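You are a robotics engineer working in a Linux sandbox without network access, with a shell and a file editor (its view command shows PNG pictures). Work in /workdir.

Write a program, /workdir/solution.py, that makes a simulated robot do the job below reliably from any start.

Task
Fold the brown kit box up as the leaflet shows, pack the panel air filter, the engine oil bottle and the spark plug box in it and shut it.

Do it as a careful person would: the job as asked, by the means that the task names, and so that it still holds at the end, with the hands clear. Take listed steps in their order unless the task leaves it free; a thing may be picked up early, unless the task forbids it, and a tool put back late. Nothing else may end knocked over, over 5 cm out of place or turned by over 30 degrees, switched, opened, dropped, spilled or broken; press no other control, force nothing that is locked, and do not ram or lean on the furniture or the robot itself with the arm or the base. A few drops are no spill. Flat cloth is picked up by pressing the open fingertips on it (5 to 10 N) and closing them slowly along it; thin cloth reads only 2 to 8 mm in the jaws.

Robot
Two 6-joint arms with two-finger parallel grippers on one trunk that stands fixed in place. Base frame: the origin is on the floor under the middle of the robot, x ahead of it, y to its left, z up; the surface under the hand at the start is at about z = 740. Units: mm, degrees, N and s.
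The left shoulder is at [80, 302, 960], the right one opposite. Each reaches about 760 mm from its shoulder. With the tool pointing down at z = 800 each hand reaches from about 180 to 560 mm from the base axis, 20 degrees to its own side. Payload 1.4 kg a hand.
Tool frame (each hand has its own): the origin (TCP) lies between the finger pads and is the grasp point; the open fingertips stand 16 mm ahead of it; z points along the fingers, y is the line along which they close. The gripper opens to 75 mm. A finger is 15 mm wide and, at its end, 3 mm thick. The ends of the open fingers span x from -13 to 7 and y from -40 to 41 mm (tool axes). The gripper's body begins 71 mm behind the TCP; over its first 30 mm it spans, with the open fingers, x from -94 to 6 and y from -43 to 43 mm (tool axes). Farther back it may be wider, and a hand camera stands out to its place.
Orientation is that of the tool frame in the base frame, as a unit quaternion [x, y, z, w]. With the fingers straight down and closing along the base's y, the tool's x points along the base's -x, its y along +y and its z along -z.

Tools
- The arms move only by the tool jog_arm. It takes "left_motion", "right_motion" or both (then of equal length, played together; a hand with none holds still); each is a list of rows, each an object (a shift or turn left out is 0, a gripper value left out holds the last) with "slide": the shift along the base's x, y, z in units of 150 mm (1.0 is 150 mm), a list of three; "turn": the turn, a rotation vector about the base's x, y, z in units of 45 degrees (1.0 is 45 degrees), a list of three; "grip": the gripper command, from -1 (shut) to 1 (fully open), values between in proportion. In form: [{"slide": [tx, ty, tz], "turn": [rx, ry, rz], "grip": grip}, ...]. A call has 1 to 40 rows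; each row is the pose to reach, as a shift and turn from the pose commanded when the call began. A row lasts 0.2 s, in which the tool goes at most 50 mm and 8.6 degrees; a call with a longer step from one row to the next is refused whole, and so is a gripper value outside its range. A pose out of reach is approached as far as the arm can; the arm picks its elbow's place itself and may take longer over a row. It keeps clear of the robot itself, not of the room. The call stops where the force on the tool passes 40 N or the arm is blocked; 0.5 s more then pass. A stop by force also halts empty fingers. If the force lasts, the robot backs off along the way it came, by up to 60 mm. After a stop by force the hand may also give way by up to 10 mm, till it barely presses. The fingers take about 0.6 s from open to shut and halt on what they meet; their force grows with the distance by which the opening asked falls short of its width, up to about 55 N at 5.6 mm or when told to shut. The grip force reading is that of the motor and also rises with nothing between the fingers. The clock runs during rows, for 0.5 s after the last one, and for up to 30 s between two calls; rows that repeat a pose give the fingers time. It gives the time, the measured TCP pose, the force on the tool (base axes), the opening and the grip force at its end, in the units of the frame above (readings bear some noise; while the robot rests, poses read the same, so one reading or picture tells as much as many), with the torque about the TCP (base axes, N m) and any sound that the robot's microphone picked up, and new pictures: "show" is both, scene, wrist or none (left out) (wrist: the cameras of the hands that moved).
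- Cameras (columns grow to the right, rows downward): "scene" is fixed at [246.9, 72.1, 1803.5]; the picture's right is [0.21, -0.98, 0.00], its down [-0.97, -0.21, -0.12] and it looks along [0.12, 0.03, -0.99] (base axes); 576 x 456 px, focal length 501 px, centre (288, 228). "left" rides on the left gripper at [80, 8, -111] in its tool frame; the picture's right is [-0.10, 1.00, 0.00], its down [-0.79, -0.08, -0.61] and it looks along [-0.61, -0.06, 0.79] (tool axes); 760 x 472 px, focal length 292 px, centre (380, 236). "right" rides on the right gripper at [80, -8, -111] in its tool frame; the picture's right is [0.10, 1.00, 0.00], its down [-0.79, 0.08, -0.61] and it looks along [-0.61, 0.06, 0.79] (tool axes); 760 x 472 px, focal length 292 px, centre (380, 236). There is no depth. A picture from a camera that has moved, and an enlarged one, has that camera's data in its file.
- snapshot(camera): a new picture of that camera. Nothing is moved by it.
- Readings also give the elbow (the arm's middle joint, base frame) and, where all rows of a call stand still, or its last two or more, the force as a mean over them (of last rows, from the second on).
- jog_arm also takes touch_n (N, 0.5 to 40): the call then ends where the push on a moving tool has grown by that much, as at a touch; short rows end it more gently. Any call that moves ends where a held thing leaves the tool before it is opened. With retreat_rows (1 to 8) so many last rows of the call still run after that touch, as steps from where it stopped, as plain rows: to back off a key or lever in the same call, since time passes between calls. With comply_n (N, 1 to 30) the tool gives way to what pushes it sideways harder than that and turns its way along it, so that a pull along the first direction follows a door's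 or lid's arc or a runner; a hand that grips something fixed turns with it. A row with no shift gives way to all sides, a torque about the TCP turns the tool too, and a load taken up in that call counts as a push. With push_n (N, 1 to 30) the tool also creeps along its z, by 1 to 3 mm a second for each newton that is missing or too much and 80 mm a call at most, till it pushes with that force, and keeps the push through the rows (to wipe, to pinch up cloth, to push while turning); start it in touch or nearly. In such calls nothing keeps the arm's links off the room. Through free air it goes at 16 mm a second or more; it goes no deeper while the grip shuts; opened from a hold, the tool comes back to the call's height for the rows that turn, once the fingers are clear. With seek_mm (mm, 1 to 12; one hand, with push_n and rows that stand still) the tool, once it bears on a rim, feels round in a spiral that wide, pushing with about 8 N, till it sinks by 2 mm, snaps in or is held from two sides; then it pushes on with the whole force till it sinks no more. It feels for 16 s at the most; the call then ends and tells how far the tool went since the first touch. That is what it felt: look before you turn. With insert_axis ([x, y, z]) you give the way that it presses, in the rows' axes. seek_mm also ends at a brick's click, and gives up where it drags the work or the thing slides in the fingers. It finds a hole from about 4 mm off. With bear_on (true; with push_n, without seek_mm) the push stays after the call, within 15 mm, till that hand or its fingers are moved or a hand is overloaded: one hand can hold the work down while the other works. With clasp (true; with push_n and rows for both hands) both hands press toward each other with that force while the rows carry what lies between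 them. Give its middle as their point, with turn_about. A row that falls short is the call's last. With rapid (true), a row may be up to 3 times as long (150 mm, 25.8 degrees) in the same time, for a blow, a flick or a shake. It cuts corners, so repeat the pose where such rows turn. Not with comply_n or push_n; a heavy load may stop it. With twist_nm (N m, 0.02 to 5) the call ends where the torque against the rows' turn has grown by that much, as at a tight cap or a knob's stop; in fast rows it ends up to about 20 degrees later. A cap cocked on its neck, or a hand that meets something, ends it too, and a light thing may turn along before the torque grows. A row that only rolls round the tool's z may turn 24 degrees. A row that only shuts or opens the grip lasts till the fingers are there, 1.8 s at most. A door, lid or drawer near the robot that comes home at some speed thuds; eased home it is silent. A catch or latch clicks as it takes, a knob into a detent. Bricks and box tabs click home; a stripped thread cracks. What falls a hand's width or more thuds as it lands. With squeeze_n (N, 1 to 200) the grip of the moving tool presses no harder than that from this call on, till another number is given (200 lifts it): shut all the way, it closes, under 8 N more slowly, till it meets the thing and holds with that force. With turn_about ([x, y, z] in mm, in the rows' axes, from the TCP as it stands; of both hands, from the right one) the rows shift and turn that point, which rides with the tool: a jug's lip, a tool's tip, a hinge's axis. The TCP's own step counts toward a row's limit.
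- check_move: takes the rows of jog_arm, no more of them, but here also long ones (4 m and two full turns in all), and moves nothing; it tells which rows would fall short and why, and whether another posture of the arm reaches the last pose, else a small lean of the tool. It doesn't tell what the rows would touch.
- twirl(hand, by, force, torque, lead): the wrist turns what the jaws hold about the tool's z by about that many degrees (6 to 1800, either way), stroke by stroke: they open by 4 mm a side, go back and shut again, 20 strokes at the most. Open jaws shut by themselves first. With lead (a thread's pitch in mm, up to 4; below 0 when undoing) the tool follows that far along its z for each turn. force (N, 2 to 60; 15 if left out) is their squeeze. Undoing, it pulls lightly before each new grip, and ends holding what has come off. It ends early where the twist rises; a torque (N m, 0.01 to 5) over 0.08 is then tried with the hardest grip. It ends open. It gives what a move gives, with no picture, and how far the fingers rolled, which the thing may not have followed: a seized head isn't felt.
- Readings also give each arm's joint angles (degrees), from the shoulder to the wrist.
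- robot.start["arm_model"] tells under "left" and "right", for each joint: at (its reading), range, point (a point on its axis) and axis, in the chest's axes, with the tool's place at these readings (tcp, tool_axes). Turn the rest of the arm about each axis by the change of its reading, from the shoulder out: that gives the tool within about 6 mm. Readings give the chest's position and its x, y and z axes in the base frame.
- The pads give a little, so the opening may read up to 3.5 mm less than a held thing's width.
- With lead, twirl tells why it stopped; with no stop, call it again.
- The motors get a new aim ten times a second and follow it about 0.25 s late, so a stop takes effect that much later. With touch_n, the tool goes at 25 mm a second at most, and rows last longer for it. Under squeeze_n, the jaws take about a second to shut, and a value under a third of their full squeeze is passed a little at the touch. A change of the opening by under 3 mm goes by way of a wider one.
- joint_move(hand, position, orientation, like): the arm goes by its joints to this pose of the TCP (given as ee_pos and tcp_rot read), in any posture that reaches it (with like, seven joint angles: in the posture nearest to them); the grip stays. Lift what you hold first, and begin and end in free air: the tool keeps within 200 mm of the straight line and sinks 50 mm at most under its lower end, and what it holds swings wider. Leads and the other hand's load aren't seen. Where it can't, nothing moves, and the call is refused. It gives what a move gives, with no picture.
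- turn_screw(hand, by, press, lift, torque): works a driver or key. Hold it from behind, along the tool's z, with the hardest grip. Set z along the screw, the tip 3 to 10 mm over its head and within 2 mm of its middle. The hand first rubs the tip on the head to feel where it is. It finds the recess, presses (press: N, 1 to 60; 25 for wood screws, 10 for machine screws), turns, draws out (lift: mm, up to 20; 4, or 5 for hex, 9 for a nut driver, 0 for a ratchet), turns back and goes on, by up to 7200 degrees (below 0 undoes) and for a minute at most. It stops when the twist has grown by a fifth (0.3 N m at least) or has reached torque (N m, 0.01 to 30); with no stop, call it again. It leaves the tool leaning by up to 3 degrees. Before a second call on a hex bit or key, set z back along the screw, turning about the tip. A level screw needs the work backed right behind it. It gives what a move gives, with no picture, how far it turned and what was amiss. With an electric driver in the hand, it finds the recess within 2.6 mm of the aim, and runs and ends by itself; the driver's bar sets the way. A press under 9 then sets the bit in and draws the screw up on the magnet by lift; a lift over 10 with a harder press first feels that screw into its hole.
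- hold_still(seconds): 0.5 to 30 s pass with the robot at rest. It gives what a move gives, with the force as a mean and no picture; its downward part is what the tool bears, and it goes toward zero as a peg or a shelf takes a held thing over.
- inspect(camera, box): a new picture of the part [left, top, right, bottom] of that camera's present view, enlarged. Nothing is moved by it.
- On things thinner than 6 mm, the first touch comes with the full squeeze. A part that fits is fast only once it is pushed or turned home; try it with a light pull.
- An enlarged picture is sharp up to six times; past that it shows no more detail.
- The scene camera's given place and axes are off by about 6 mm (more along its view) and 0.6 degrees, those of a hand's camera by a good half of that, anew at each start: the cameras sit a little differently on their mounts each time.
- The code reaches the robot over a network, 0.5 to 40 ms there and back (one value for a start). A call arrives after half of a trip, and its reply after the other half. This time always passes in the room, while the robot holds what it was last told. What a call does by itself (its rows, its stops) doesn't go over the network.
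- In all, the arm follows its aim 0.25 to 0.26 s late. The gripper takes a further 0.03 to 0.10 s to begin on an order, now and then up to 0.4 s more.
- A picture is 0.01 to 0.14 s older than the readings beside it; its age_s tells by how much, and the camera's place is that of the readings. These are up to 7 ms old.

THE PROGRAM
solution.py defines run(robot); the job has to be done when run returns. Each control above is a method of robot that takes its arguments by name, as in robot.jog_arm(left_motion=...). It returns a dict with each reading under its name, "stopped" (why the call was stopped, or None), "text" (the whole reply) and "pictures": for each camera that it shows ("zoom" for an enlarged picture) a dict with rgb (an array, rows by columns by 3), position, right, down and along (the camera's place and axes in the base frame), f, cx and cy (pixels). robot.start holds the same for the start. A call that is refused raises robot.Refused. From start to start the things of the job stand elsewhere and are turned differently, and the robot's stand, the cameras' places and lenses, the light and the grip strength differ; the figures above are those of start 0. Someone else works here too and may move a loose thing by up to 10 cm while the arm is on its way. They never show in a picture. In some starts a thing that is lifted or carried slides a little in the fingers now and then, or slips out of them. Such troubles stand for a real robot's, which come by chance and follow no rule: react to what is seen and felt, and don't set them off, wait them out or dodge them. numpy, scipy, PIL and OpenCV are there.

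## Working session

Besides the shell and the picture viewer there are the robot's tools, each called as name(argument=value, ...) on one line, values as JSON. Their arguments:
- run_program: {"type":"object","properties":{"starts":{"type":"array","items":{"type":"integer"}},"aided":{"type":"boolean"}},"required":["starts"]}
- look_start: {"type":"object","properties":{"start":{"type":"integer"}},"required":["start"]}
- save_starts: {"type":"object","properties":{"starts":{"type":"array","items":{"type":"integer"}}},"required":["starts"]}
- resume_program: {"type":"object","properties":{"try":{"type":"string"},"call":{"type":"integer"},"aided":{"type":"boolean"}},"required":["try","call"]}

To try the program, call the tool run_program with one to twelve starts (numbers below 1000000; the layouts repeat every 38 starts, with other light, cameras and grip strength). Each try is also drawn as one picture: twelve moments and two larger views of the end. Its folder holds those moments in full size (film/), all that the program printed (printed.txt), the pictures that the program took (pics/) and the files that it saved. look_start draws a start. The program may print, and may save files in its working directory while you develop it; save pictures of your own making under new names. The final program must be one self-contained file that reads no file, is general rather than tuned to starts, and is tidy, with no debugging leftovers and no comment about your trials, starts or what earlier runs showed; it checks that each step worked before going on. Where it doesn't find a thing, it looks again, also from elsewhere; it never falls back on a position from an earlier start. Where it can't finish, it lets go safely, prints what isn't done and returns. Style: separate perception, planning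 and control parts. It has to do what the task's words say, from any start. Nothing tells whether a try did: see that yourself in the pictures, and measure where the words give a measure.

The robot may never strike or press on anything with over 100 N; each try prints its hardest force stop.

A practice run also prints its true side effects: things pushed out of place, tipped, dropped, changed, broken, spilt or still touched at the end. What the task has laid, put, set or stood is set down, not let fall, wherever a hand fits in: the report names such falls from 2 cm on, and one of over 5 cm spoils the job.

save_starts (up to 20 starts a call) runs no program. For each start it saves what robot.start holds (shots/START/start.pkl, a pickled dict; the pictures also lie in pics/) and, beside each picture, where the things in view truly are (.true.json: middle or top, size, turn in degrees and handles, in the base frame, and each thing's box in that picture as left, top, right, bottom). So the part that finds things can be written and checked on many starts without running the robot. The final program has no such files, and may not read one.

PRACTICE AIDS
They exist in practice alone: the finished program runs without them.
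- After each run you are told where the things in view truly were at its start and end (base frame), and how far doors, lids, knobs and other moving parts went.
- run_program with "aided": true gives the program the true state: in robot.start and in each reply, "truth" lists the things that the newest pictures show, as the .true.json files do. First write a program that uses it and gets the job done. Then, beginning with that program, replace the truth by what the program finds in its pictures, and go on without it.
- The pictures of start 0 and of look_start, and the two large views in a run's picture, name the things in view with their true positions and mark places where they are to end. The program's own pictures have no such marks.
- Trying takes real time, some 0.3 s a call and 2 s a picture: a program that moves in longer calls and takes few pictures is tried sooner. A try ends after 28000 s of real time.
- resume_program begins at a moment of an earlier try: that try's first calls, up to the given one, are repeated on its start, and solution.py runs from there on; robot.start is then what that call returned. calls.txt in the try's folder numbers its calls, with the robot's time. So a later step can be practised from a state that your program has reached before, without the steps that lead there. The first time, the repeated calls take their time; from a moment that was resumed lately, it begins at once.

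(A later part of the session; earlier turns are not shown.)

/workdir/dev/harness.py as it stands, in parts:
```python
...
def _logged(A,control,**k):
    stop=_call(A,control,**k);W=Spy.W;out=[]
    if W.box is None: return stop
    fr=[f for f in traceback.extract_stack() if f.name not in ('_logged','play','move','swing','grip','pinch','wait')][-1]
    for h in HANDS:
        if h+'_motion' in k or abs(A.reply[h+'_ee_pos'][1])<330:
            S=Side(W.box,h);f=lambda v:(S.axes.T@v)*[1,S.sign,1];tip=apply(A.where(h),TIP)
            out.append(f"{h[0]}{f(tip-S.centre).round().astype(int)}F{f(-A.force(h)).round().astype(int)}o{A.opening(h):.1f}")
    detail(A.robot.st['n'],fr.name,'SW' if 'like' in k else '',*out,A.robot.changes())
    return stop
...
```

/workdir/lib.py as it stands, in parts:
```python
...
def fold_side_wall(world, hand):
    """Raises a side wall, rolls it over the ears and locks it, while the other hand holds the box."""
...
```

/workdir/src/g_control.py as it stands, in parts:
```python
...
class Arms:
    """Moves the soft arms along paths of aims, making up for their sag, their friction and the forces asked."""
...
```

run_program(starts=[18,25,22,0,13,6,37,2], aided=true)

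```text
start 18: the program ran to its end; ended at 352 s after 309 calls; force stops 0; side effects: none; picture: runs/082_start18/film.png
truly, at the start (base frame, mm): brown kit box middle [253.0, -5.0, 741.0], turned -81.0 degrees; panel air filter middle [394.0, 252.0, 750.0], turned -98.0 degrees; brown kit box inside top [257.0, -4.0, 743.0], turned -81.0 degrees; engine oil bottle middle [339.0, -368.0, 752.0], turned 71.0 degrees; spark plug box middle [292.0, 254.0, 752.0], turned -62.0 degrees; brown kit box right back ear middle [357.0, -105.0, 741.0], turned to 0.0 degrees (shut 90.0, open 0.0); brown kit box right outer wall middle [273.0, -126.0, 741.0], turned to -0.0 degrees (shut 90.0, open 0.0); brown kit box right wall top middle [278.0, -158.0, 741.0], turned to 0.0 degrees (shut 90.0, open 0.0); brown kit box right inner wall middle [283.0, -189.0, 741.0], turned to 0.0 degrees (shut 90.0, open 0.0); brown kit box back wall middle [340.0, 9.0, 741.0], turned to -0.0 degrees (shut 90.0, open 0.0); brown kit box right lid wing middle [443.0, -79.0, 741.0], turned to 0.0 degrees (shut 90.0, open 0.0); brown kit box right front ear middle [186.0, -133.0, 741.0], turned to -0.0 degrees (shut 90.0, open 0.0); brown kit box left back ear middle [320.0, 124.0, 741.0], turned to 0.0 degrees (shut 90.0, open 0.0); brown kit box lid middle [425.0, 23.0, 741.0], turned to -0.0 degrees (shut 90.0, open 0.0); brown kit box left wall top middle [228.0, 148.0, 741.0], turned to 0.0 degrees (shut 90.0, open 0.0); brown kit box front wall middle [166.0, -19.0, 741.0], turned to 0.0 degrees (shut 90.0, open 0.0)
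truly, at the end (base frame, mm): brown kit box middle [284.0, 5.0, 741.0], turned -103.0 degrees; panel air filter middle [584.0, 263.0, 750.0], turned 178.0 degrees; brown kit box inside top [288.0, 4.0, 743.0], turned -103.0 degrees; engine oil bottle middle [424.0, -524.0, 752.0], turned -16.0 degrees; spark plug box middle [416.0, 454.0, 752.0], turned 11.0 degrees; brown kit box right inner wall middle [242.0, -177.0, 742.0], turned to 0.0 degrees (shut 90.0, open 0.0); brown kit box left inner wall middle [327.0, 187.0, 742.0], turned to -0.0 degrees (shut 90.0, open 0.0); brown kit box right wall top middle [249.0, -146.0, 742.0], turned to 0.0 degrees (shut 90.0, open 0.0); brown kit box left wall top middle [320.0, 156.0, 742.0], turned to 0.0 degrees (shut 90.0, open 0.0); brown kit box left front ear middle [227.0, 138.0, 742.0], turned to 0.0 degrees (shut 90.0, open 0.0); brown kit box right outer wall middle [256.0, -114.0, 742.0], turned to 0.1 degrees (shut 90.0, open 0.0); brown kit box left outer wall middle [312.0, 124.0, 742.0], turned to 0.0 degrees (shut 90.0, open 0.0); brown kit box right back ear middle [342.0, -128.0, 742.0], turned to 0.0 degrees (shut 90.0, open 0.0); brown kit box right front ear middle [174.0, -88.0, 742.0], turned to 0.1 degrees (shut 90.0, open 0.0); brown kit box right lid wing middle [432.0, -136.0, 742.0], turned to 0.2 degrees (shut 90.0, open 0.0); brown kit box left back ear middle [395.0, 98.0, 742.0], turned to 0.1 degrees (shut 90.0, open 0.0)
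truly, parts that move: brown kit box right back ear turns from 90 (shut) to 0 (open) degrees: 0 at the start, 0 to 0 on the way, 0 at the end; brown kit box right outer wall turns from 90 (shut) to 0 (open) degrees: -0 at the start, -0 to 0.1 on the way, 0.1 at the end; brown kit box right wall top turns from 90 (shut) to 0 (open) degrees: 0 at the start, 0 to 0 on the way, 0 at the end; brown kit box right inner wall turns from 90 (shut) to 0 (open) degrees: 0 at the start, 0 to 0 on the way, 0 at the end; brown kit box back wall turns from 90 (shut) to 0 (open) degrees: -0 at the start, -0 to -0 on the way, -0 at the end; brown kit box right lid wing turns from 90 (shut) to 0 (open) degrees: 0 at the start, 0 to 0.2 on the way, 0.2 at the end; brown kit box right front ear turns from 90 (shut) to 0 (open) degrees: -0 at the start, -0 to 0.1 on the way, 0.1 at the end; brown kit box left back ear turns from 90 (shut) to 0 (open) degrees: 0 at the start, 0 to 0.1 on the way, 0.1 at the end

start 25: the program ran to its end; ended at 148 s after 154 calls; force stops 0; side effects: none; picture: runs/082_start25/film.png
truly, at the start (base frame, mm): brown kit box middle [418.0, -51.0, 741.0], turned -137.0 degrees; panel air filter middle [671.0, 37.0, 750.0], turned 94.0 degrees; brown kit box inside top [421.0, -54.0, 743.0], turned -137.0 degrees; engine oil bottle middle [327.0, -282.0, 752.0], turned -142.0 degrees; spark plug box middle [518.0, 201.0, 752.0], turned -127.0 degrees; brown kit box front wall middle [358.0, 13.0, 741.0], turned to 0.0 degrees (shut 90.0, open 0.0); brown kit box left front ear middle [442.0, 92.0, 741.0], turned to -0.0 degrees (shut 90.0, open 0.0); brown kit box right front ear middle [274.0, -68.0, 741.0], turned to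 -0.0 degrees (shut 90.0, open 0.0); brown kit box right inner wall middle [283.0, -179.0, 741.0], turned to 0.0 degrees (shut 90.0, open 0.0); brown kit box left outer wall middle [507.0, 33.0, 741.0], turned to -0.0 degrees (shut 90.0, open 0.0); brown kit box right wall top middle [306.0, -158.0, 741.0], turned to 0.0 degrees (shut 90.0, open 0.0); brown kit box right outer wall middle [329.0, -135.0, 741.0], turned to -0.0 degrees (shut 90.0, open 0.0); brown kit box left wall top middle [530.0, 56.0, 741.0], turned to 0.0 degrees (shut 90.0, open 0.0); brown kit box right back ear middle [393.0, -194.0, 741.0], turned to 0.0 degrees (shut 90.0, open 0.0); brown kit box left inner wall middle [553.0, 77.0, 741.0], turned to 0.0 degrees (shut 90.0, open 0.0); brown kit box back wall middle [479.0, -115.0, 741.0], turned to -0.0 degrees (shut 90.0, open 0.0)
truly, at the end (base frame, mm): brown kit box middle [418.0, -51.0, 741.0], turned -137.0 degrees; panel air filter middle [642.0, 89.0, 750.0], turned 93.0 degrees; brown kit box inside top [421.0, -54.0, 743.0], turned -137.0 degrees; engine oil bottle middle [356.0, -543.0, 752.0], turned 159.0 degrees; spark plug box middle [586.0, 262.0, 752.0], turned 177.0 degrees; brown kit box right inner wall middle [283.0, -179.0, 741.0], turned to 0.0 degrees (shut 90.0, open 0.0); brown kit box right wall top middle [306.0, -158.0, 741.0], turned to 0.0 degrees (shut 90.0, open 0.0); brown kit box right back ear middle [393.0, -194.0, 741.0], turned to 0.0 degrees (shut 90.0, open 0.0); brown kit box right outer wall middle [329.0, -135.0, 741.0], turned to -0.0 degrees (shut 90.0, open 0.0); brown kit box right lid wing middle [464.0, -250.0, 741.0], turned to 0.0 degrees (shut 90.0, open 0.0); brown kit box right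 front ear middle [274.0, -68.0, 741.0], turned to -0.0 degrees (shut 90.0, open 0.0); brown kit box left front ear middle [442.0, 92.0, 741.0], turned to -0.0 degrees (shut 90.0, open 0.0); brown kit box back wall middle [479.0, -115.0, 741.0], turned to -0.0 degrees (shut 90.0, open 0.0); brown kit box lid middle [538.0, -178.0, 741.0], turned to -0.0 degrees (shut 90.0, open 0.0); box leaflet middle [645.0, -404.0, 873.0], turned -136.0 degrees
truly, parts that move: brown kit box front wall turns from 90 (shut) to 0 (open) degrees: 0 at the start, 0 to 0 on the way, 0 at the end; brown kit box left front ear turns from 90 (shut) to 0 (open) degrees: -0 at the start, -0 to -0 on the way, -0 at the end; brown kit box right front ear turns from 90 (shut) to 0 (open) degrees: -0 at the start, -0 to -0 on the way, -0 at the end; brown kit box right inner wall turns from 90 (shut) to 0 (open) degrees: 0 at the start, 0 to 0 on the way, 0 at the end; brown kit box left outer wall turns from 90 (shut) to 0 (open) degrees: -0 at the start, -0 to -0 on the way, -0 at the end; brown kit box right wall top turns from 90 (shut) to 0 (open) degrees: 0 at the start, 0 to 0 on the way, 0 at the end; brown kit box right outer wall turns from 90 (shut) to 0 (open) degrees: -0 at the start, -0 to -0 on the way, -0 at the end; brown kit box left wall top turns from 90 (shut) to 0 (open) degrees: 0 at the start, 0 to 0 on the way, 0 at the end

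start 22: the program ran to its end; ended at 624 s after 453 calls; force stops 1, the hardest at 41 N; side effects: none; picture: runs/082_start22/film.png
truly, at the start (base frame, mm): brown kit box middle [483.0, -96.0, 741.0], turned 43.0 degrees; panel air filter middle [329.0, 290.0, 750.0], turned 93.0 degrees; brown kit box inside top [480.0, -93.0, 743.0], turned 43.0 degrees; engine oil bottle middle [542.0, -378.0, 752.0], turned -58.0 degrees; spark plug box middle [575.0, 349.0, 752.0], turned 77.0 degrees; brown kit box tuck flap middle [308.0, 93.0, 741.0], turned to -0.0 degrees (shut 90.0, open 0.0); brown kit box lid middle [364.0, 32.0, 741.0], turned to -0.0 degrees (shut 90.0, open 0.0); brown kit box left lid wing middle [287.0, -37.0, 741.0], turned to 0.0 degrees (shut 90.0, open 0.0); brown kit box right lid wing middle [439.0, 103.0, 741.0], turned to 0.0 degrees (shut 90.0, open 0.0); brown kit box back wall middle [423.0, -31.0, 741.0], turned to -0.0 degrees (shut 90.0, open 0.0); brown kit box left back ear middle [339.0, -111.0, 741.0], turned to 0.0 degrees (shut 90.0, open 0.0); brown kit box left inner wall middle [346.0, -223.0, 741.0], turned to 0.0 degrees (shut 90.0, open 0.0); brown kit box right back ear middle [509.0, 47.0, 741.0], turned to 0.0 degrees (shut 90.0, open 0.0); brown kit box left front ear middle [457.0, -238.0, 741.0], turned to -0.0 degrees (shut 90.0, open 0.0); brown kit box left wall top middle [369.0, -201.0, 741.0], turned to 0.0 degrees (shut 90.0, open 0.0); brown kit box left outer wall middle [393.0, -179.0, 741.0], turned to -0.0 degrees (shut 90.0, open 0.0)
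truly, at the end (base frame, mm): brown kit box middle [432.0, -5.0, 741.0], turned -90.0 degrees; panel air filter middle [439.0, 43.0, 753.0], turned 178.0 degrees; brown kit box inside top [436.0, -5.0, 743.0], turned -90.0 degrees; engine oil bottle middle [434.0, -53.0, 755.0], turned 1.0 degrees; spark plug box middle [433.0, -5.0, 755.0], turned 0.0 degrees; brown kit box right wall top middle [431.0, -95.0, 800.0], turned to 80.4 degrees (shut 90.0, open 0.0); brown kit box right front ear middle [396.0, -95.0, 771.0], turned to 89.6 degrees (shut 90.0, open 0.0); brown kit box left wall top middle [432.0, 85.0, 800.0], turned to 86.4 degrees (shut 90.0, open 0.0); brown kit box right lid wing middle [501.0, -109.0, 858.0], turned to -0.3 degrees (shut 90.0, open 0.0); brown kit box left lid wing middle [501.0, 98.0, 858.0], turned to 0.0 degrees (shut 90.0, open 0.0); brown kit box right outer wall middle [431.0, -99.0, 771.0], turned to 89.6 degrees (shut 90.0, open 0.0); brown kit box left outer wall middle [432.0, 88.0, 771.0], turned to 89.5 degrees (shut 90.0, open 0.0); brown kit box left inner wall middle [432.0, 81.0, 771.0], turned to 92.9 degrees (shut 90.0, open 0.0)
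truly, parts that move: brown kit box tuck flap turns from 90 (shut) to 0 (open) degrees: -0 at the start, -1 to 6.4 on the way, -0.8 at the end; brown kit box lid turns from 90 (shut) to 0 (open) degrees: -0 at the start, -25.1 to 52.8 on the way, -4.4 at the end; brown kit box left lid wing turns from 90 (shut) to 0 (open) degrees: 0 at the start, 0 to 0 on the way, 0 at the end; brown kit box right lid wing turns from 90 (shut) to 0 (open) degrees: 0 at the start, -0.8 to 0 on the way, -0.3 at the end; brown kit box back wall turns from 90 (shut) to 0 (open) degrees: -0 at the start, -0 to 139 on the way, 87.1 at the end; brown kit box left back ear turns from 90 (shut) to 0 (open) degrees: 0 at the start, -2.5 to 172 on the way, 89.5 at the end; brown kit box left inner wall turns from 90 (shut) to 0 (open) degrees: 0 at the start, 0 to 108.4 on the way, 92.9 at the end; brown kit box right back ear turns from 90 (shut) to 0 (open) degrees: 0 at the start, -7.6 to 170 on the way, 89.5 at the end

start 0: the program ran to its end; ended at 183 s after 199 calls; force stops 0; side effects: none; picture: runs/082_start0/film.png
truly, at the start (base frame, mm): brown kit box middle [296.0, 149.0, 741.0], turned -89.0 degrees; panel air filter middle [563.0, 373.0, 750.0], turned 110.0 degrees; brown kit box inside top [300.0, 149.0, 743.0], turned -89.0 degrees; engine oil bottle middle [460.0, -225.0, 752.0], turned -126.0 degrees; spark plug box middle [435.0, 350.0, 752.0], turned 119.0 degrees; brown kit box left inner wall middle [294.0, 336.0, 741.0], turned to 0.0 degrees (shut 90.0, open 0.0); brown kit box left wall top middle [295.0, 304.0, 741.0], turned to 0.0 degrees (shut 90.0, open 0.0); brown kit box right wall top middle [298.0, -6.0, 741.0],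 turned to 0.0 degrees (shut 90.0, open 0.0); brown kit box right outer wall middle [298.0, 26.0, 741.0], turned to -0.0 degrees (shut 90.0, open 0.0); brown kit box right inner wall middle [298.0, -38.0, 741.0], turned to 0.0 degrees (shut 90.0, open 0.0); brown kit box left outer wall middle [295.0, 271.0, 741.0], turned to -0.0 degrees (shut 90.0, open 0.0); brown kit box right front ear middle [211.0, 32.0, 741.0], turned to -0.0 degrees (shut 90.0, open 0.0); brown kit box left front ear middle [208.0, 264.0, 741.0], turned to -0.0 degrees (shut 90.0, open 0.0); brown kit box left back ear middle [382.0, 266.0, 741.0], turned to 0.0 degrees (shut 90.0, open 0.0); brown kit box right back ear middle [384.0, 34.0, 741.0], turned to 0.0 degrees (shut 90.0, open 0.0); brown kit box front wall middle [209.0, 148.0, 741.0], turned to -0.0 degrees (shut 90.0, open 0.0)
truly, at the end (base frame, mm): brown kit box middle [296.0, 149.0, 741.0], turned -89.0 degrees; panel air filter middle [563.0, 373.0, 750.0], turned 110.0 degrees; brown kit box inside top [300.0, 149.0, 743.0], turned -89.0 degrees; engine oil bottle middle [574.0, -342.0, 752.0], turned 177.0 degrees; spark plug box middle [410.0, 449.0, 752.0], turned -169.0 degrees; brown kit box left inner wall middle [294.0, 336.0, 741.0], turned to 0.0 degrees (shut 90.0, open 0.0); brown kit box left wall top middle [295.0, 304.0, 741.0], turned to 0.0 degrees (shut 90.0, open 0.0); brown kit box left front ear middle [208.0, 264.0, 741.0], turned to -0.0 degrees (shut 90.0, open 0.0); brown kit box left outer wall middle [295.0, 271.0, 741.0], turned to -0.0 degrees (shut 90.0, open 0.0); brown kit box left back ear middle [382.0, 266.0, 741.0], turned to 0.0 degrees (shut 90.0, open 0.0); brown kit box front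 wall middle [209.0, 148.0, 741.0], turned to -0.0 degrees (shut 90.0, open 0.0); brown kit box back wall middle [385.0, 150.0, 741.0], turned to -0.0 degrees (shut 90.0, open 0.0); brown kit box left lid wing middle [471.0, 254.0, 741.0], turned to 0.0 degrees (shut 90.0, open 0.0); brown kit box lid middle [471.0, 151.0, 741.0], turned to -0.0 degrees (shut 90.0, open 0.0); brown kit box right front ear middle [211.0, 32.0, 741.0], turned to -0.0 degrees (shut 90.0, open 0.0); brown kit box right inner wall middle [298.0, -38.0, 741.0], turned to 0.0 degrees (shut 90.0, open 0.0)
truly, parts that move: brown kit box left inner wall turns from 90 (shut) to 0 (open) degrees: 0 at the start, 0 to 0 on the way, 0 at the end; brown kit box left wall top turns from 90 (shut) to 0 (open) degrees: 0 at the start, 0 to 0 on the way, 0 at the end; brown kit box right wall top turns from 90 (shut) to 0 (open) degrees: 0 at the start, 0 to 0 on the way, 0 at the end; brown kit box right outer wall turns from 90 (shut) to 0 (open) degrees: -0 at the start, -0 to -0 on the way, -0 at the end; brown kit box right inner wall turns from 90 (shut) to 0 (open) degrees: 0 at the start, 0 to 0 on the way, 0 at the end; brown kit box left outer wall turns from 90 (shut) to 0 (open) degrees: -0 at the start, -0 to -0 on the way, -0 at the end; brown kit box right front ear turns from 90 (shut) to 0 (open) degrees: -0 at the start, -0 to -0 on the way, -0 at the end; brown kit box left front ear turns from 90 (shut) to 0 (open) degrees: -0 at the start, -0 to -0 on the way, -0 at the end

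start 13: the program ran to its end; ended at 626 s after 451 calls; force stops 0; side effects: none; picture: runs/082_start13/film.png
truly, at the start (base frame, mm): brown kit box middle [381.0, -143.0, 741.0], turned -4.0 degrees; panel air filter middle [515.0, 244.0, 750.0], turned 90.0 degrees; brown kit box inside top [381.0, -139.0, 743.0], turned -4.0 degrees; engine oil bottle middle [468.0, -388.0, 752.0], turned -52.0 degrees; spark plug box middle [311.0, 236.0, 752.0], turned 70.0 degrees; brown kit box front wall middle [375.0, -230.0, 741.0], turned to 0.0 degrees (shut 90.0, open 0.0); brown kit box left lid wing middle [290.0, 40.0, 741.0], turned to 0.0 degrees (shut 90.0, open 0.0); brown kit box tuck flap middle [399.0, 114.0, 741.0], turned to -0.0 degrees (shut 90.0, open 0.0); brown kit box left front ear middle [259.0, -221.0, 741.0], turned to -0.0 degrees (shut 90.0, open 0.0); brown kit box left outer wall middle [259.0, -134.0, 741.0], turned to -0.0 degrees (shut 90.0, open 0.0); brown kit box lid middle [393.0, 31.0, 741.0], turned to -0.0 degrees (shut 90.0, open 0.0); brown kit box left wall top middle [227.0, -132.0, 741.0], turned to -0.0 degrees (shut 90.0, open 0.0); brown kit box back wall middle [387.0, -55.0, 741.0], turned to -0.0 degrees (shut 90.0, open 0.0); brown kit box right front ear middle [491.0, -238.0, 741.0], turned to -0.0 degrees (shut 90.0, open 0.0); brown kit box left back ear middle [271.0, -48.0, 741.0], turned to 0.0 degrees (shut 90.0, open 0.0); brown kit box right outer wall middle [503.0, -152.0, 741.0], turned to -0.0 degrees (shut 90.0, open 0.0)
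truly, at the end (base frame, mm): brown kit box middle [417.0, -1.0, 741.0], turned -86.0 degrees; panel air filter middle [415.0, 46.0, 753.0], turned -176.0 degrees; brown kit box inside top [421.0, -1.0, 743.0], turned -86.0 degrees; engine oil bottle middle [422.0, -49.0, 755.0], turned 6.0 degrees; spark plug box middle [418.0, -2.0, 755.0], turned 4.0 degrees; brown kit box left lid wing middle [478.0, 107.0, 858.0], turned to 0.1 degrees (shut 90.0, open 0.0); brown kit box left wall top middle [410.0, 89.0, 800.0], turned to 86.1 degrees (shut 90.0, open 0.0); brown kit box right front ear middle [388.0, -93.0, 771.0], turned to 89.8 degrees (shut 90.0, open 0.0); brown kit box right wall top middle [423.0, -91.0, 799.0], turned to 92.9 degrees (shut 90.0, open 0.0); brown kit box right lid wing middle [493.0, -99.0, 858.0], turned to 0.0 degrees (shut 90.0, open 0.0); brown kit box left outer wall middle [410.0, 92.0, 771.0], turned to 89.5 degrees (shut 90.0, open 0.0); brown kit box right outer wall middle [424.0, -94.0, 771.0], turned to 89.5 degrees (shut 90.0, open 0.0); brown kit box left inner wall middle [410.0, 85.0, 771.0], turned to 93.2 degrees (shut 90.0, open 0.0); brown kit box right inner wall middle [423.0, -87.0, 771.0], turned to 86.4 degrees (shut 90.0, open 0.0); brown kit box front wall middle [356.0, -6.0, 770.0], turned to 85.5 degrees (shut 90.0, open 0.0)
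truly, parts that move: brown kit box front wall turns from 90 (shut) to 0 (open) degrees: 0 at the start, 0 to 140.2 on the way, 85.5 at the end; brown kit box left lid wing turns from 90 (shut) to 0 (open) degrees: 0 at the start, 0 to 0.1 on the way, 0.1 at the end; brown kit box tuck flap turns from 90 (shut) to 0 (open) degrees: -0 at the start, -1.1 to 6.4 on the way, -0.9 at the end; brown kit box left front ear turns from 90 (shut) to 0 (open) degrees: -0 at the start, -11.3 to 172 on the way, 89.5 at the end; brown kit box left outer wall turns from 90 (shut) to 0 (open) degrees: -0 at the start, -0 to 90.8 on the way, 89.5 at the end; brown kit box lid turns from 90 (shut) to 0 (open) degrees: -0 at the start, -26.7 to 52.4 on the way, -3.2 at the end; brown kit box left wall top turns from 90 (shut) to 0 (open) degrees: -0 at the start, -0 to 89.8 on the way, 86.1 at the end; brown kit box back wall turns from 90 (shut) to 0 (open) degrees: -0 at the start, -0 to 139.1 on the way, 86.7 at the end

start 6: the program ran to its end; ended at 479 s after 341 calls; force stops 0; side effects: kit box front is still touched; kit box left inner is still touched; picture: runs/082_start6/film.png
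truly, at the start (base frame, mm): brown kit box middle [499.0, -140.0, 741.0], turned 5.0 degrees; panel air filter middle [565.0, 255.0, 750.0], turned -141.0 degrees; brown kit box inside top [499.0, -137.0, 743.0], turned 5.0 degrees; engine oil bottle middle [361.0, -422.0, 752.0], turned -137.0 degrees; spark plug box middle [465.0, 367.0, 752.0], turned 167.0 degrees; brown kit box left lid wing middle [381.0, 26.0, 741.0], turned to 0.0 degrees (shut 90.0, open 0.0); brown kit box left inner wall middle [313.0, -156.0, 741.0], turned to -0.0 degrees (shut 90.0, open 0.0); brown kit box left wall top middle [345.0, -154.0, 741.0], turned to -0.0 degrees (shut 90.0, open 0.0); brown kit box left outer wall middle [377.0, -151.0, 741.0], turned to -0.0 degrees (shut 90.0, open 0.0); brown kit box tuck flap middle [477.0, 116.0, 741.0], turned to -0.0 degrees (shut 90.0, open 0.0); brown kit box left back ear middle [376.0, -64.0, 741.0], turned to 0.0 degrees (shut 90.0, open 0.0); brown kit box left front ear middle [391.0, -237.0, 741.0], turned to -0.0 degrees (shut 90.0, open 0.0); brown kit box lid middle [484.0, 33.0, 741.0], turned to -0.0 degrees (shut 90.0, open 0.0); brown kit box back wall middle [491.0, -53.0, 741.0], turned to -0.0 degrees (shut 90.0, open 0.0); brown kit box front wall middle [506.0, -228.0, 741.0], turned to 0.0 degrees (shut 90.0, open 0.0); brown kit box right lid wing middle [587.0, 43.0, 741.0], turned to 0.0 degrees (shut 90.0, open 0.0)
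truly, at the end (base frame, mm): brown kit box middle [233.0, 264.0, 850.0], turned -92.0 degrees; panel air filter middle [565.0, 255.0, 750.0], turned -141.0 degrees; brown kit box inside top [236.0, 263.0, 852.0], turned -92.0 degrees; engine oil bottle middle [379.0, -534.0, 752.0], turned 162.0 degrees; spark plug box middle [414.0, 452.0, 752.0], turned -168.0 degrees; brown kit box left outer wall middle [234.0, 346.0, 940.0], turned to 16.5 degrees (shut 90.0, open 0.0); brown kit box left back ear middle [267.0, 296.0, 940.0], turned to 99.2 degrees (shut 90.0, open 0.0); brown kit box left front ear middle [198.0, 318.0, 927.0], turned to 87.7 degrees (shut 90.0, open 0.0); brown kit box left lid wing middle [299.0, 247.0, 1015.0], turned to 0.0 degrees (shut 90.0, open 0.0); brown kit box back wall middle [291.0, 233.0, 880.0], turned to 74.6 degrees (shut 90.0, open 0.0); brown kit box front wall middle [170.0, 256.0, 862.0], turned to 92.3 degrees (shut 90.0, open 0.0); brown kit box lid middle [296.0, 173.0, 942.0], turned to -3.1 degrees (shut 90.0, open 0.0); brown kit box tuck flap middle [304.0, 116.0, 1001.0], turned to -1.0 degrees (shut 90.0, open 0.0); brown kit box right back ear middle [263.0, 173.0, 821.0], turned to 100.8 degrees (shut 90.0, open 0.0); brown kit box right front ear middle [193.0, 191.0, 805.0], turned to 100.9 degrees (shut 90.0, open 0.0); brown kit box right lid wing middle [294.0, 98.0, 871.0], turned to 0.0 degrees (shut 90.0, open 0.0)
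truly, parts that move: brown kit box left lid wing turns from 90 (shut) to 0 (open) degrees: 0 at the start, 0 to 0.1 on the way, 0 at the end; brown kit box left inner wall turns from 90 (shut) to 0 (open) degrees: -0 at the start, -5.1 to 9.6 on the way, -0.6 at the end; brown kit box left wall top turns from 90 (shut) to 0 (open) degrees: -0 at the start, -0 to 94.7 on the way, 29.1 at the end; brown kit box left outer wall turns from 90 (shut) to 0 (open) degrees: -0 at the start, -0 to 55.4 on the way, 16.5 at the end; brown kit box tuck flap turns from 90 (shut) to 0 (open) degrees: -0 at the start, -1.3 to 6.2 on the way, -1 at the end; brown kit box left back ear turns from 90 (shut) to 0 (open) degrees: 0 at the start, -4.1 to 168.8 on the way, 99.2 at the end; brown kit box left front ear turns from 90 (shut) to 0 (open) degrees: -0 at the start, -8.7 to 172 on the way, 87.7 at the end; brown kit box lid turns from 90 (shut) to 0 (open) degrees: -0 at the start, -26.9 to 52.5 on the way, -3.1 at the end

start 37: the program ran to its end; ended at 673 s after 473 calls; force stops 0; side effects: none; picture: runs/082_start37/film.png
truly, at the start (base frame, mm): brown kit box middle [426.0, -120.0, 741.0], turned -72.0 degrees; panel air filter middle [604.0, 187.0, 750.0], turned 66.0 degrees; brown kit box inside top [429.0, -119.0, 743.0], turned -72.0 degrees; engine oil bottle middle [424.0, -390.0, 752.0], turned 33.0 degrees; spark plug box middle [412.0, 183.0, 752.0], turned -122.0 degrees; brown kit box front wall middle [342.0, -148.0, 741.0], turned to 0.0 degrees (shut 90.0, open 0.0); brown kit box right front ear middle [380.0, -257.0, 741.0], turned to -0.0 degrees (shut 90.0, open 0.0); brown kit box right outer wall middle [464.0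, -236.0, 741.0], turned to -0.0 degrees (shut 90.0, open 0.0); brown kit box right wall top middle [475.0, -267.0, 741.0], turned to 0.0 degrees (shut 90.0, open 0.0); brown kit box left front ear middle [307.0, -37.0, 741.0], turned to -0.0 degrees (shut 90.0, open 0.0); brown kit box right inner wall middle [485.0, -297.0, 741.0], turned to 0.0 degrees (shut 90.0, open 0.0); brown kit box back wall middle [509.0, -92.0, 741.0], turned to -0.0 degrees (shut 90.0, open 0.0); brown kit box left outer wall middle [387.0, -4.0, 741.0], turned to -0.0 degrees (shut 90.0, open 0.0); brown kit box right back ear middle [545.0, -203.0, 741.0], turned to 0.0 degrees (shut 90.0, open 0.0); brown kit box left wall top middle [377.0, 27.0, 741.0], turned to 0.0 degrees (shut 90.0, open 0.0); brown kit box left back ear middle [471.0, 17.0, 741.0], turned to 0.0 degrees (shut 90.0, open 0.0)
truly, at the end (base frame, mm): brown kit box middle [420.0, 1.0, 741.0], turned -90.0 degrees; panel air filter middle [571.0, 411.0, 750.0], turned 6.0 degrees; brown kit box inside top [424.0, 1.0, 743.0], turned -90.0 degrees; engine oil bottle middle [390.0, -541.0, 752.0], turned -18.0 degrees; spark plug box middle [569.0, 302.0, 752.0], turned -180.0 degrees; brown kit box left inner wall middle [420.0, 140.0, 811.0], turned to -24.2 degrees (shut 90.0, open 0.0); brown kit box right inner wall middle [419.0, -186.0, 743.0], turned to 0.8 degrees (shut 90.0, open 0.0); brown kit box left wall top middle [420.0, 139.0, 780.0], turned to 73.7 degrees (shut 90.0, open 0.0); brown kit box right wall top middle [419.0, -154.0, 742.0], turned to 1.0 degrees (shut 90.0, open 0.0); brown kit box left front ear middle [383.0, 88.0, 772.0], turned to 96.8 degrees (shut 90.0, open 0.0); brown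 kit box right front ear middle [382.0, -84.0, 772.0], turned to 100.6 degrees (shut 90.0, open 0.0); brown kit box left outer wall middle [420.0, 118.0, 759.0], turned to 37.0 degrees (shut 90.0, open 0.0); brown kit box right outer wall middle [419.0, -122.0, 742.0], turned to 0.1 degrees (shut 90.0, open 0.0); brown kit box right lid wing middle [515.0, -103.0, 852.0], turned to 0.1 degrees (shut 90.0, open 0.0); brown kit box left lid wing middle [516.0, 104.0, 852.0], turned to 0.0 degrees (shut 90.0, open 0.0); brown kit box right back ear middle [463.0, -85.0, 776.0], turned to 98.0 degrees (shut 90.0, open 0.0)
truly, parts that move: brown kit box front wall turns from 90 (shut) to 0 (open) degrees: 0 at the start, 0 to 140.4 on the way, 82.5 at the end; brown kit box right front ear turns from 90 (shut) to 0 (open) degrees: -0 at the start, -11.7 to 172 on the way, 100.6 at the end; brown kit box right outer wall turns from 90 (shut) to 0 (open) degrees: -0 at the start, -0.1 to 3 on the way, 0.1 at the end; brown kit box right wall top turns from 90 (shut) to 0 (open) degrees: 0 at the start, 0 to 1.1 on the way, 1 at the end; brown kit box left front ear turns from 90 (shut) to 0 (open) degrees: -0 at the start, -11.7 to 172 on the way, 96.8 at the end; brown kit box right inner wall turns from 90 (shut) to 0 (open) degrees: 0 at the start, 0 to 0.9 on the way, 0.8 at the end; brown kit box back wall turns from 90 (shut) to 0 (open) degrees: -0 at the start, -0.1 to 138.5 on the way, 71.9 at the end; brown kit box left outer wall turns from 90 (shut) to 0 (open) degrees: -0 at the start, -0 to 62.6 on the way, 37 at the end

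start 2: the program ran to its end; ended at 714 s after 506 calls; force stops 2, the hardest at 44 N; side effects: none; picture: runs/082_start2/film.png
truly, at the start (base frame, mm): brown kit box middle [366.0, 91.0, 741.0], turned 28.0 degrees; panel air filter middle [530.0, 383.0, 750.0], turned -56.0 degrees; brown kit box inside top [364.0, 95.0, 743.0], turned 28.0 degrees; engine oil bottle middle [328.0, -378.0, 752.0], turned -23.0 degrees; spark plug box middle [439.0, 325.0, 752.0], turned 126.0 degrees; brown kit box left front ear middle [305.0, -40.0, 741.0], turned to -0.0 degrees (shut 90.0, open 0.0); brown kit box right lid wing middle [373.0, 295.0, 741.0], turned to 0.0 degrees (shut 90.0, open 0.0); brown kit box left outer wall middle [258.0, 33.0, 741.0], turned to -0.0 degrees (shut 90.0, open 0.0); brown kit box left wall top middle [230.0, 17.0, 741.0], turned to -0.0 degrees (shut 90.0, open 0.0); brown kit box left inner wall middle [202.0, 2.0, 741.0], turned to -0.0 degrees (shut 90.0, open 0.0); brown kit box right back ear middle [426.0, 223.0, 741.0], turned to 0.0 degrees (shut 90.0, open 0.0); brown kit box lid middle [283.0, 244.0, 741.0], turned to -0.0 degrees (shut 90.0, open 0.0); brown kit box back wall middle [324.0, 169.0, 741.0], turned to -0.0 degrees (shut 90.0, open 0.0); brown kit box tuck flap middle [243.0, 317.0, 741.0], turned to -0.0 degrees (shut 90.0, open 0.0); brown kit box front wall middle [408.0, 14.0, 741.0], turned to 0.0 degrees (shut 90.0, open 0.0); brown kit box left back ear middle [222.0, 112.0, 741.0], turned to 0.0 degrees (shut 90.0, open 0.0)
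truly, at the end (base frame, mm): brown kit box middle [427.0, 0.0, 741.0], turned -89.0 degrees; panel air filter middle [429.0, 44.0, 753.0], turned 1.0 degrees; brown kit box inside top [431.0, 0.0, 743.0], turned -89.0 degrees; engine oil bottle middle [431.0, -45.0, 755.0], turned 1.0 degrees; spark plug box middle [408.0, 455.0, 752.0], turned -167.0 degrees; brown kit box left wall top middle [426.0, 90.0, 799.0], turned to 93.6 degrees (shut 90.0, open 0.0); brown kit box right front ear middle [394.0, -91.0, 771.0], turned to 89.5 degrees (shut 90.0, open 0.0); brown kit box right wall top middle [429.0, -90.0, 799.0], turned to 92.5 degrees (shut 90.0, open 0.0); brown kit box left front ear middle [390.0, 89.0, 771.0], turned to 89.5 degrees (shut 90.0, open 0.0); brown kit box left outer wall middle [425.0, 94.0, 771.0], turned to 89.5 degrees (shut 90.0, open 0.0); brown kit box right outer wall middle [429.0, -93.0, 771.0], turned to 89.5 degrees (shut 90.0, open 0.0); brown kit box left inner wall middle [426.0, 86.0, 771.0], turned to 85.7 degrees (shut 90.0, open 0.0); brown kit box right inner wall middle [429.0, -86.0, 771.0], turned to 86.8 degrees (shut 90.0, open 0.0); brown kit box left lid wing middle [430.0, 83.0, 776.0], turned to 88.9 degrees (shut 90.0, open 0.0); brown kit box right lid wing middle [433.0, -82.0, 776.0], turned to 88.8 degrees (shut 90.0, open 0.0); brown kit box right back ear middle [464.0, -89.0, 771.0], turned to 89.5 degrees (shut 90.0, open 0.0)
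truly, parts that move: brown kit box left front ear turns from 90 (shut) to 0 (open) degrees: -0 at the start, -19.4 to 172 on the way, 89.5 at the end; brown kit box right lid wing turns from 90 (shut) to 0 (open) degrees: 0 at the start, 0 to 93.8 on the way, 88.8 at the end; brown kit box left outer wall turns from 90 (shut) to 0 (open) degrees: -0 at the start, -0 to 90.9 on the way, 89.5 at the end; brown kit box left wall top turns from 90 (shut) to 0 (open) degrees: -0 at the start, -0 to 94.9 on the way, 93.6 at the end; brown kit box left inner wall turns from 90 (shut) to 0 (open) degrees: -0 at the start, -0 to 106.7 on the way, 85.7 at the end; brown kit box right back ear turns from 90 (shut) to 0 (open) degrees: 0 at the start, -6.6 to 171.1 on the way, 89.5 at the end; brown kit box lid turns from 90 (shut) to 0 (open) degrees: -0 at the start, -27.2 to 95.3 on the way, 95.3 at the end; brown kit box back wall turns from 90 (shut) to 0 (open) degrees: -0 at the start, -0 to 138.9 on the way, 87 at the end
```

```bash
cd /workdir; ./lg 082 'roll|tuck the'
```

```text
== 082_start0 65:park-plug 82:park-oil 99:slide [NOTE 101 left hand out of reach row 5 (row 5: the arm would meet the robot's body; short by 20.0 mm and 3.0 degrees)] [left hand out of reach] [NOTE 105 left hand out of reach row 1 (row 1: joint 4 at its end (1 is at the shoulder); short by 7.0 mm and 0.0 degrees)] 110:slide [same] 121:slide [same] 132:slide [same] 143:slide [same] 154:slide [same] 165:slide [same] 176:slide [same] 187:slide [same] 198:slide [Not done: could not slide the blank between the hands.] [end call 198 clock 182 real 216]
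== 082_start13 65:park-plug 82:park-oil 99:park-air 116:slide 132:slide 145:slide 159:pry-front 181:pry-lid 202:back 230:front 248:carry 260:ears-l 279:ears-r 298:roll-l [NOTE 320 heard click, click] {(417.5,-4.1,-86.5) F=84 B=87 lid=-4 Lo=90 Lt=87 Li=92 | err (-0.3,-0.6,0.1) q0.96} 332:roll-r [NOTE 346 heard click, click] {(418.4,-2.9,-86.0) F=86 B=87 lid=-3 Lo=90 Lt=86 Li=93 Ro=90 Rt=93 Ri=86 | err (-0.1,-0.8,0.0) Lt=4 Li=-3 Ri=4 q0.93} 358:pack-air 378:pack-oil 398:pack-plug 418:wings [NOTE 420 right hand out of reach row 12 (row 12: joint 4 at its end (1 is at the shoulder); short by 8.0 mm and 2.0 degrees] [right hand out of reach] 426:wings [NOTE 428 right hand out of reach row 12 (row 12: joint 4 at its end (1 is at the shoulder); short by 10.0 mm and 2.0 degree] [same] 434:wings [same] 442:wings [same] 450:wings [Not done: could not fold the wings in and lower the lid.] [end call 450 clock 622 real 879]
== 082_start18 80:park-plug 102:park-oil 119:park-air 136:slide 148:slide [NOTE 153 left hand out of reach row 2 (row 2: the arm would meet the robot's body; short by 4.0 mm and 0.0 degrees)] [left hand out of reach] 168:slide [same] [NOTE 181 right hand out of reach row 5 (row 5: joint 4 at its end (1 is at the shoulder); short by 7.0 mm and 0.0 degrees)] 188:slide [same] 208:slide [same] 228:slide [same] 248:slide [same] 268:slide [same] 288:slide [same] 308:slide [Not done: could not slide the blank between the hands.] [end call 308 clock 351 real 367]
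== 082_start2 70:park-oil 87:park-plug 109:park-air 131:slide 146:slide 159:pry-front 180:pry-lid 201:back 229:front 247:carry 259:ears-l 278:ears-r 297:roll-l [NOTE 319 heard click, click] [stopped in row 8 (left hand): the force on the tool passed its limit at 44 N] {(430.3,1.0,-91.4) F=85 B=88 Lo=90 Lt=81 Li=99 | err (0.2,-0.1,-0.1) LFe=-6 LBe=-6 Lt=15 Li=-9 q0.95} 334:roll-r [stopped in row 7 (right hand): the force on the tool passed its limit at 42 N] {(397.7,2.7,-89.1) F=86 B=88 lid=-3 Lo=90 Lt=80 Li=99 Ro=51 Rt=47 Ri=65 | err (0.1,-0.4,0.0) LFe=-6 LBe=-6 Lt=16 Li=-9 q0.93} {(397.7,2.7,-89.1) F=86 B=88 lid=-3 Lo=90 Lt=80 Li=99 Ro=51 Rt=47 Ri=65 | err (0.2,-0.4,-0.0) LFe=-6 LBe=-6 Lt=16 Li=-9 q0.96} 366:carry {err (-0.0,-0.3,0.0) LFe=-5 LBe=-6 Lt=16 Li=-9 q0.94} 378:roll-r [NOTE 391 heard click, click] {(423.1,0.7,-89.7) F=86 B=87 lid=-2 Lo=90 Lt=80 Li=99 Ro=90 Rt=93 Ri=86 | err (0.0,-0.3,-0.1) LFe=-5 LBe=-6 Lt=16 Li=-9 Ri=3 q0.92} 403:pack-air {err (-0.0,-0.5,-0.1) LFe=-5 LBe=-6 Lt=16 Li=-9 Ri=3 q0.92} 428:pack-oil {err (-0.0,-0.3,-0.1) LFe=-5 LBe=-6 Lt=16 Li=-9 Ri=3 q0.94} 453:wings {err (0.1,-1.4,-0.1) Lw=7 LFe=-5 Lt=16 Li=-9 Ri=3 q0.86} 480:tuck {(424.6,-1.3,-88.9) F=85 B=87 lid=95 tuck=84 Lw=89 Lo=90 Lt=94 Li=86 Rw=89 Ro=90 Rt=92 Ri=87 | err (-0.3,0.2,0.0) LFe=-5 LBe=-6 Li=5 Ri=3 q0.79} 505:None [0, 2] [The box is folded, packed and shut.] [end call 505 clock 711 real 1001]
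== 082_start22 65:park-air 82:park-oil 99:slide 115:slide 128:pry-front 149:pry-lid 170:back 198:front 216:carry 228:ears-l 247:ears-r 266:roll-l [NOTE 288 heard click, click] {(422.2,-2.3,-89.5) F=84 B=88 Lo=90 Lt=88 Li=92 | err (-0.2,-0.8,0.2) q0.96} 300:roll-r [NOTE 314 heard click, click] [stopped in row 9 (right hand): the force on the tool passed its limit at 41 N] {(422.3,-0.0,-88.9) F=86 B=87 lid=-4 Lo=90 Lt=86 Li=93 Ro=90 Rt=80 Ri=99 | err (-0.1,-0.8,0.0) Lt=4 RFe=9 Rt=10 q0.94} 329:pack-air {err (0.0,-0.8,0.0) Lt=4 RFe=9 Rt=10 q0.92} 349:pack-oil {err (-0.1,-0.9,0.1) Lt=4 RFe=9 Rt=10 q0.91} 394:pack-plug {err (-0.1,-1.1,0.1) Lt=4 RFe=9 Rt=10 q0.91} 414:wings [a place is out of the left hand's reach] {err (-0.1,-1.0,0.2) Lt=4 RFe=9 Rt=10 q0.92} 424:wings [NOTE 426 right hand out of reach row 12 (row 12: joint 4 at its end (1 is at the shoulder); short by 5.0 mm and 1.0 degrees] [right hand out of reach] {err (-0.1,-0.7,0.1) Lt=4 RFe=9 RBe=-5 Rt=10 q0.94} 432:wings [same] {err (-0.1,-0.8,0.1) Lt=4 RFe=9 RBe=-5 Rt=10 q0.93} 442:wings [same] {err (-0.1,-0.7,0.2) Lt=4 RFe=9 RBe=-5 Rt=10 q0.93} 452:wings [Not done: could not fold the wings in and lower the lid.] [end call 452 clock 620 real 902]
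== 082_start25 65:park-oil 82:park-plug 99:park-air 108:park-air 117:park-air 126:park-air 135:park-air 144:park-air 153:park-air [Not done: could not move the panel air filter aside.] [end call 153 clock 146 real 204]
== 082_start37 65:park-plug 82:park-oil 104:park-air 118:park-air 140:slide 154:pry-front 176:pry-lid 197:back 225:front 243:carry 255:ears-l 274:ears-r 293:roll-l [the left hand missed the side wall] {(429.3,1.0,-94.4) F=79 B=74 LFe=82 Lo=45 Lt=74 Li=-28 | err (0.8,0.0,0.0) Lt=-45 Li=46 q0.96} 327:roll-l {(428.5,0.2,-93.6) F=83 B=74 LFe=82 Lo=26 Lt=71 Li=-26 | err (0.4,-0.4,0.0) Lt=-39 Li=43 q0.95} 374:roll-l [NOTE 381 left hand out of reach row 13 (row 13: joint 4 at its end (1 is at the shoulder); short by 10.0 mm and 3.0 degree] [left hand out of reach] {(428.2,-0.2,-93.7) F=83 B=74 LFe=82 Lo=26 Lt=71 Li=-26 | err (0.2,-0.9,0.1) Lt=-29 Li=33 q0.91} 396:roll-l {(429.2,-0.8,-93.3) F=76 B=74 LFe=77 Lo=26 Lt=72 Li=-25 | err (0.3,-0.3,0.1) Lt=-59 Li=63 q0.95} 443:ears-l {err (0.8,-0.3,0.0) Lt=-58 Li=57 q0.91} {err (0.9,-0.3,0.0) Lt=-61 Li=60 q0.92} 460:carry {err (0.6,-0.5,0.0) Lo=3 Lt=-55 Li=56 q0.94} 472:roll-l [Not done: could not roll the left side wall over.] [end call 472 clock 672 real 999]
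== 082_start6 65:park-oil 82:park-plug 99:slide 113:slide 130:slide 144:pry-front 167:pry-lid 188:back 216:front {err (2.1,-0.5,0.1) Rt=-4 Ri=5 q0.98} 234:carry 246:ears-l 265:ears-r 284:roll-l {(221.9,228.8,-92.6) F=92 B=75 lid=-3 Lo=17 Lt=29 Ro=4 | err (16.2,7.5,-6.0) F=-92 B=17 lid=-17 tuck=15 Lw=16 LFe=-52 Lo=61 Lt=-29 Li=24 q0.07} {(221.9,228.8,-92.6) F=92 B=75 lid=-3 Lo=17 Lt=29 Ro=4 | err (22.7,10.3,0.8) F=-56 B=10 LBe=-9 Lo=73 Lt=61 Li=91 RBe=4 q0.10} {(221.9,228.8,-92.6) F=92 B=75 lid=-3 Lo=17 Lt=29 Ro=4 | err (11.0,8.1,-4.0) F=-63 B=23 lid=-22 tuck=21 LFe=-52 LBe=-89 Lo=60 Lt=-28 Li=20 q0.15} {(221.9,228.8,-92.6) F=92 B=75 lid=-3 Lo=16 Lt=29 Ro=4 | err (22.4,10.5,0.8) F=-56 B=10 tuck=3 LBe=-9 Lo=74 Lt=61 Li=91 q0.10} [Not done: the box isn't seen standing on the table.] [end call 340 clock 458 real 752]
```

```bash
cd /workdir; ./dt 082_start37 293 318; echo; ./dt 082_start6 296 308; echo; ./dt 082_start22 278 288
```

```text
294 clamp_back_ear SW r[30 84 104]F[3 -2 -1]o0.0 
295 clamp_back_ear r[32 85 29]F[2 -1 -1]o10.1 RBe=100
296 clamp_back_ear r[31 86 29]F[1 0 -1]o2.7 RBe=97 x=416
297 clamp_back_ear r[23 85 14]F[-2 2 0]o2.7 B=87 x=419
298 clamp_back_ear r[24 86 14]F[-1 0 0]o2.1 RFe=100
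299 fsw r[23 86 16]F[1 0 -4]o2.1 B=82
300 right_front_wall SW l[-70 94 103]F[3 -1 0]o0.0 r[23 86 16]F[-1 1 -4]o2.1 
301 right_front_wall l[-58 41 31]F[2 -1 -1]o8.2 r[23 86 16]F[0 -1 -5]o2.1 F=85 x=417
302 right_front_wall l[-56 41 31]F[0 1 -1]o2.5 r[23 86 16]F[1 0 -5]o2.1 F=88
303 right_front_wall l[-58 42 30]F[2 -1 -1]o39.7 r[23 86 16]F[0 0 -5]o2.1 F=83
304 right_front_wall l[-58 95 104]F[0 1 2]o39.7 r[23 86 16]F[1 0 -6]o2.1 
305 get_under_side_wall SW l[2 250 60]F[2 3 -2]o39.7 r[23 86 16]F[1 0 -6]o2.1 
306 get_under_side_wall l[1 240 11]F[0 0 -1]o0.0 r[25 89 32]F[-2 1 0]o2.1 Ro=2 B=76 RBe=90 x=430 y=5 z=758 yaw=-98 tilt=6
307 get_under_side_wall l[2 202 9]F[1 0 0]o0.0 r[25 90 32]F[-2 1 0]o2.1 Lo=2
308 get_under_side_wall l[2 202 9]F[1 0 1]o0.0 r[24 85 17]F[0 -2 -9]o2.1 B=81 Lo=10 Lt=6 Li=5 x=432 z=743 tilt=1
309 fsw l[9 100 47]F[-1 -5 -8]o47.5 r[22 84 16]F[1 -1 -11]o2.1 RFe=102 Lo=54 Lt=98 Li=-2 x=426 y=7 z=741 yaw=-96
310 fsw l[9 110 38]F[11 -7 -29]o32.8 r[22 89 16]F[-2 -4 -6]o2.1 RFe=106 LFe=79 Lo=42 RBe=94 Lt=106 Li=-15 y=-1
311 fsw l[9 109 40]F[9 -2 -27]o24.8 r[23 89 16]F[-1 -1 -8]o2.1 Lo=51 Lt=135 Li=-62
312 seat_tabs l[8 109 40]F[11 -2 -29]o23.1 r[23 88 17]F[0 -1 -8]o2.1 Li=-65
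# Trying to roll the left side wall over: the left hand missed the side wall
313 withdraw l[9 113 42]F[0 0 -3]o32.8 r[23 88 16]F[0 -2 -7]o2.1 LFe=76 Lo=42 Lt=92 Li=-29
314 withdraw l[-22 109 91]F[-3 2 0]o42.4 r[23 88 16]F[-1 0 -6]o2.1 LFe=82 Lo=46 Lt=75
315 withdraw l[-22 111 181]F[0 -1 2]o52.3 r[23 88 16]F[0 -1 -6]o2.1 F=78
316 withdraw l[-21 113 281]F[3 -3 3]o62.2 r[23 88 16]F[1 -2 -6]o2.1 
317 withdraw l[-21 113 281]F[1 -2 0]o62.2 r[26 87 16]F[2 -2 -2]o12.2 B=74 y=1 yaw=-94
318 withdraw l[-21 113 281]F[2 -1 1]o62.2 r[-7 83 62]F[-1 1 1]o22.1 RFe=102

296 get_under_side_wall SW l[2 250 60]F[2 2 -1]o39.6 r[23 84 17]F[1 -1 -7]o2.1 
297 get_under_side_wall l[-1 239 9]F[0 0 -1]o0.0 r[24 90 31]F[-2 2 1]o2.1 B=82 Ro=2 RBe=95 x=427 y=-2 z=757 yaw=-91 tilt=6
298 get_under_side_wall l[-1 200 10]F[-2 -2 3]o0.0 r[24 90 31]F[-2 1 0]o2.1 
299 get_under_side_wall l[-1 200 10]F[-1 -1 2]o0.0 r[22 84 17]F[2 -2 -10]o2.1 Li=5 Lt=5 Lo=9 B=86 y=0 z=742 tilt=0
300 fsw l[-5 98 41]F[7 -7 -12]o49.0 r[24 86 17]F[-1 -1 -6]o2.1 Li=10 Lt=32 Lo=55 RBe=99 x=424 y=-4 yaw=-88
301 fsw l[-2 112 28]F[-2 -7 -9]o30.4 r[24 89 16]F[-1 -3 -5]o2.2 Li=7 Lt=60 Lo=36 LFe=88 x=426 y=-11
302 fsw l[-3 116 27]F[-3 -3 -5]o16.2 r[25 92 17]F[-1 -4 -5]o2.2 Li=5 Lt=63 Lo=33 RBe=102 y=-16
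303 seat_tabs l[-3 117 29]F[3 -8 -11]o6.8 r[26 93 17]F[-1 -4 -5]o2.2 Li=-5 Lt=73 Lo=36 RFe=104
304 seat_tabs l[-3 117 30]F[4 -9 -12]o6.5 r[26 93 17]F[-1 -5 -5]o2.3 
305 seat_tabs l[-3 117 30]F[3 -7 -12]o6.7 r[26 93 17]F[-1 -5 -5]o2.3 Li=-3 Lt=71
306 seat_tabs l[-19 122 3]F[3 -9 0]o3.2 r[25 95 17]F[-1 -5 -6]o2.3 Li=4 Lt=95 Lo=1 RBe=107 x=420 y=-23 yaw=-84
307 seat_tabs l[-18 115 3]F[1 -5 -1]o20.7 r[25 94 17]F[-1 -6 -5]o2.3 Li=6 Lt=92 Ro=0
308 seat_tabs l[-10 108 28]F[2 -3 -1]o20.6 r[25 94 16]F[-1 -5 -4]o2.3 Li=2 Lt=71 Lo=32

278 get_under_side_wall SW l[1 250 60]F[0 0 -1]o40.3 r[23 84 17]F[2 -2 -7]o2.1 
279 get_under_side_wall l[0 238 10]F[1 0 -1]o0.0 r[25 90 31]F[-1 1 1]o2.1 B=83 RBe=95 Ro=3 x=432 z=757 yaw=-93 tilt=6
280 get_under_side_wall l[-1 199 9]F[-2 -2 2]o0.0 r[25 91 31]F[-3 2 1]o2.1 
281 get_under_side_wall l[-1 199 9]F[-1 0 3]o0.0 r[22 86 17]F[0 -2 -7]o2.1 B=87 Li=4 Lt=5 Lo=9 Ro=1 z=742 tilt=0
282 fsw l[0 71 44]F[5 -1 -7]o47.8 r[23 86 16]F[1 0 -7]o2.1 LBe=108 Li=52 RBe=98 LFe=109 Lt=63 Lo=91 F=86 x=429 y=-5 yaw=-90
283 fsw l[3 80 30]F[1 1 -4]o26.9 r[23 86 16]F[3 -2 -8]o2.1 LBe=93 Li=60 LFe=92 Lt=90
 STOP 284 stopped in row 2 (left hand): the held thing left the tool
284 fsw l[4 84 31]F[1 0 0]o16.2 r[26 86 18]F[-1 0 -2]o2.1 LBe=90 Li=98 LFe=89 Lt=70 Lo=89 x=431
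285 seat_tabs l[3 87 30]F[2 -1 0]o8.6 r[25 86 18]F[0 0 -1]o2.1 Li=108 Lt=72
286 seat_tabs l[3 87 30]F[1 -1 0]o8.5 r[25 86 18]F[0 0 -2]o2.1 
287 seat_tabs l[3 87 30]F[1 -1 -1]o8.8 r[25 86 18]F[0 0 -1]o2.1 
# NOTE 288 heard click, click
288 seat_tabs l[3 88 22]F[12 -3 -27]o9.0 r[25 86 18]F[0 -1 0]o2.1 Li=99 Lt=81
```

```bash
cd /workdir; cat >> dev/harness.py <<'E'
SPLIT=None
_move=Arms.move
def _smove(A,paths,**k):
    fr=traceback.extract_stack()[-2].name
    if SPLIT and re.search(SPLIT,fr) and all(isinstance(p,list) for p in paths.values()):
        for each in zip(*paths.values()): _move(A,dict(zip(paths,each)),**k)
    else: _move(A,paths,**k)
Arms.move=_smove
E
sed -i "s/('_logged','play','move',/('_logged','_smove','play','move',/" dev/harness.py
cat > tmp/m1.py <<'E'
def seat_tabs(W,h): raise Exception('enough')
def main(W): fold_side_wall(W,'left')
E
./mk 'USE_TRUTH=False;RESUME=("082_start6",284);SPLIT="fold_side_wall"' tmp/m1.py
```

```text
(no output)
```

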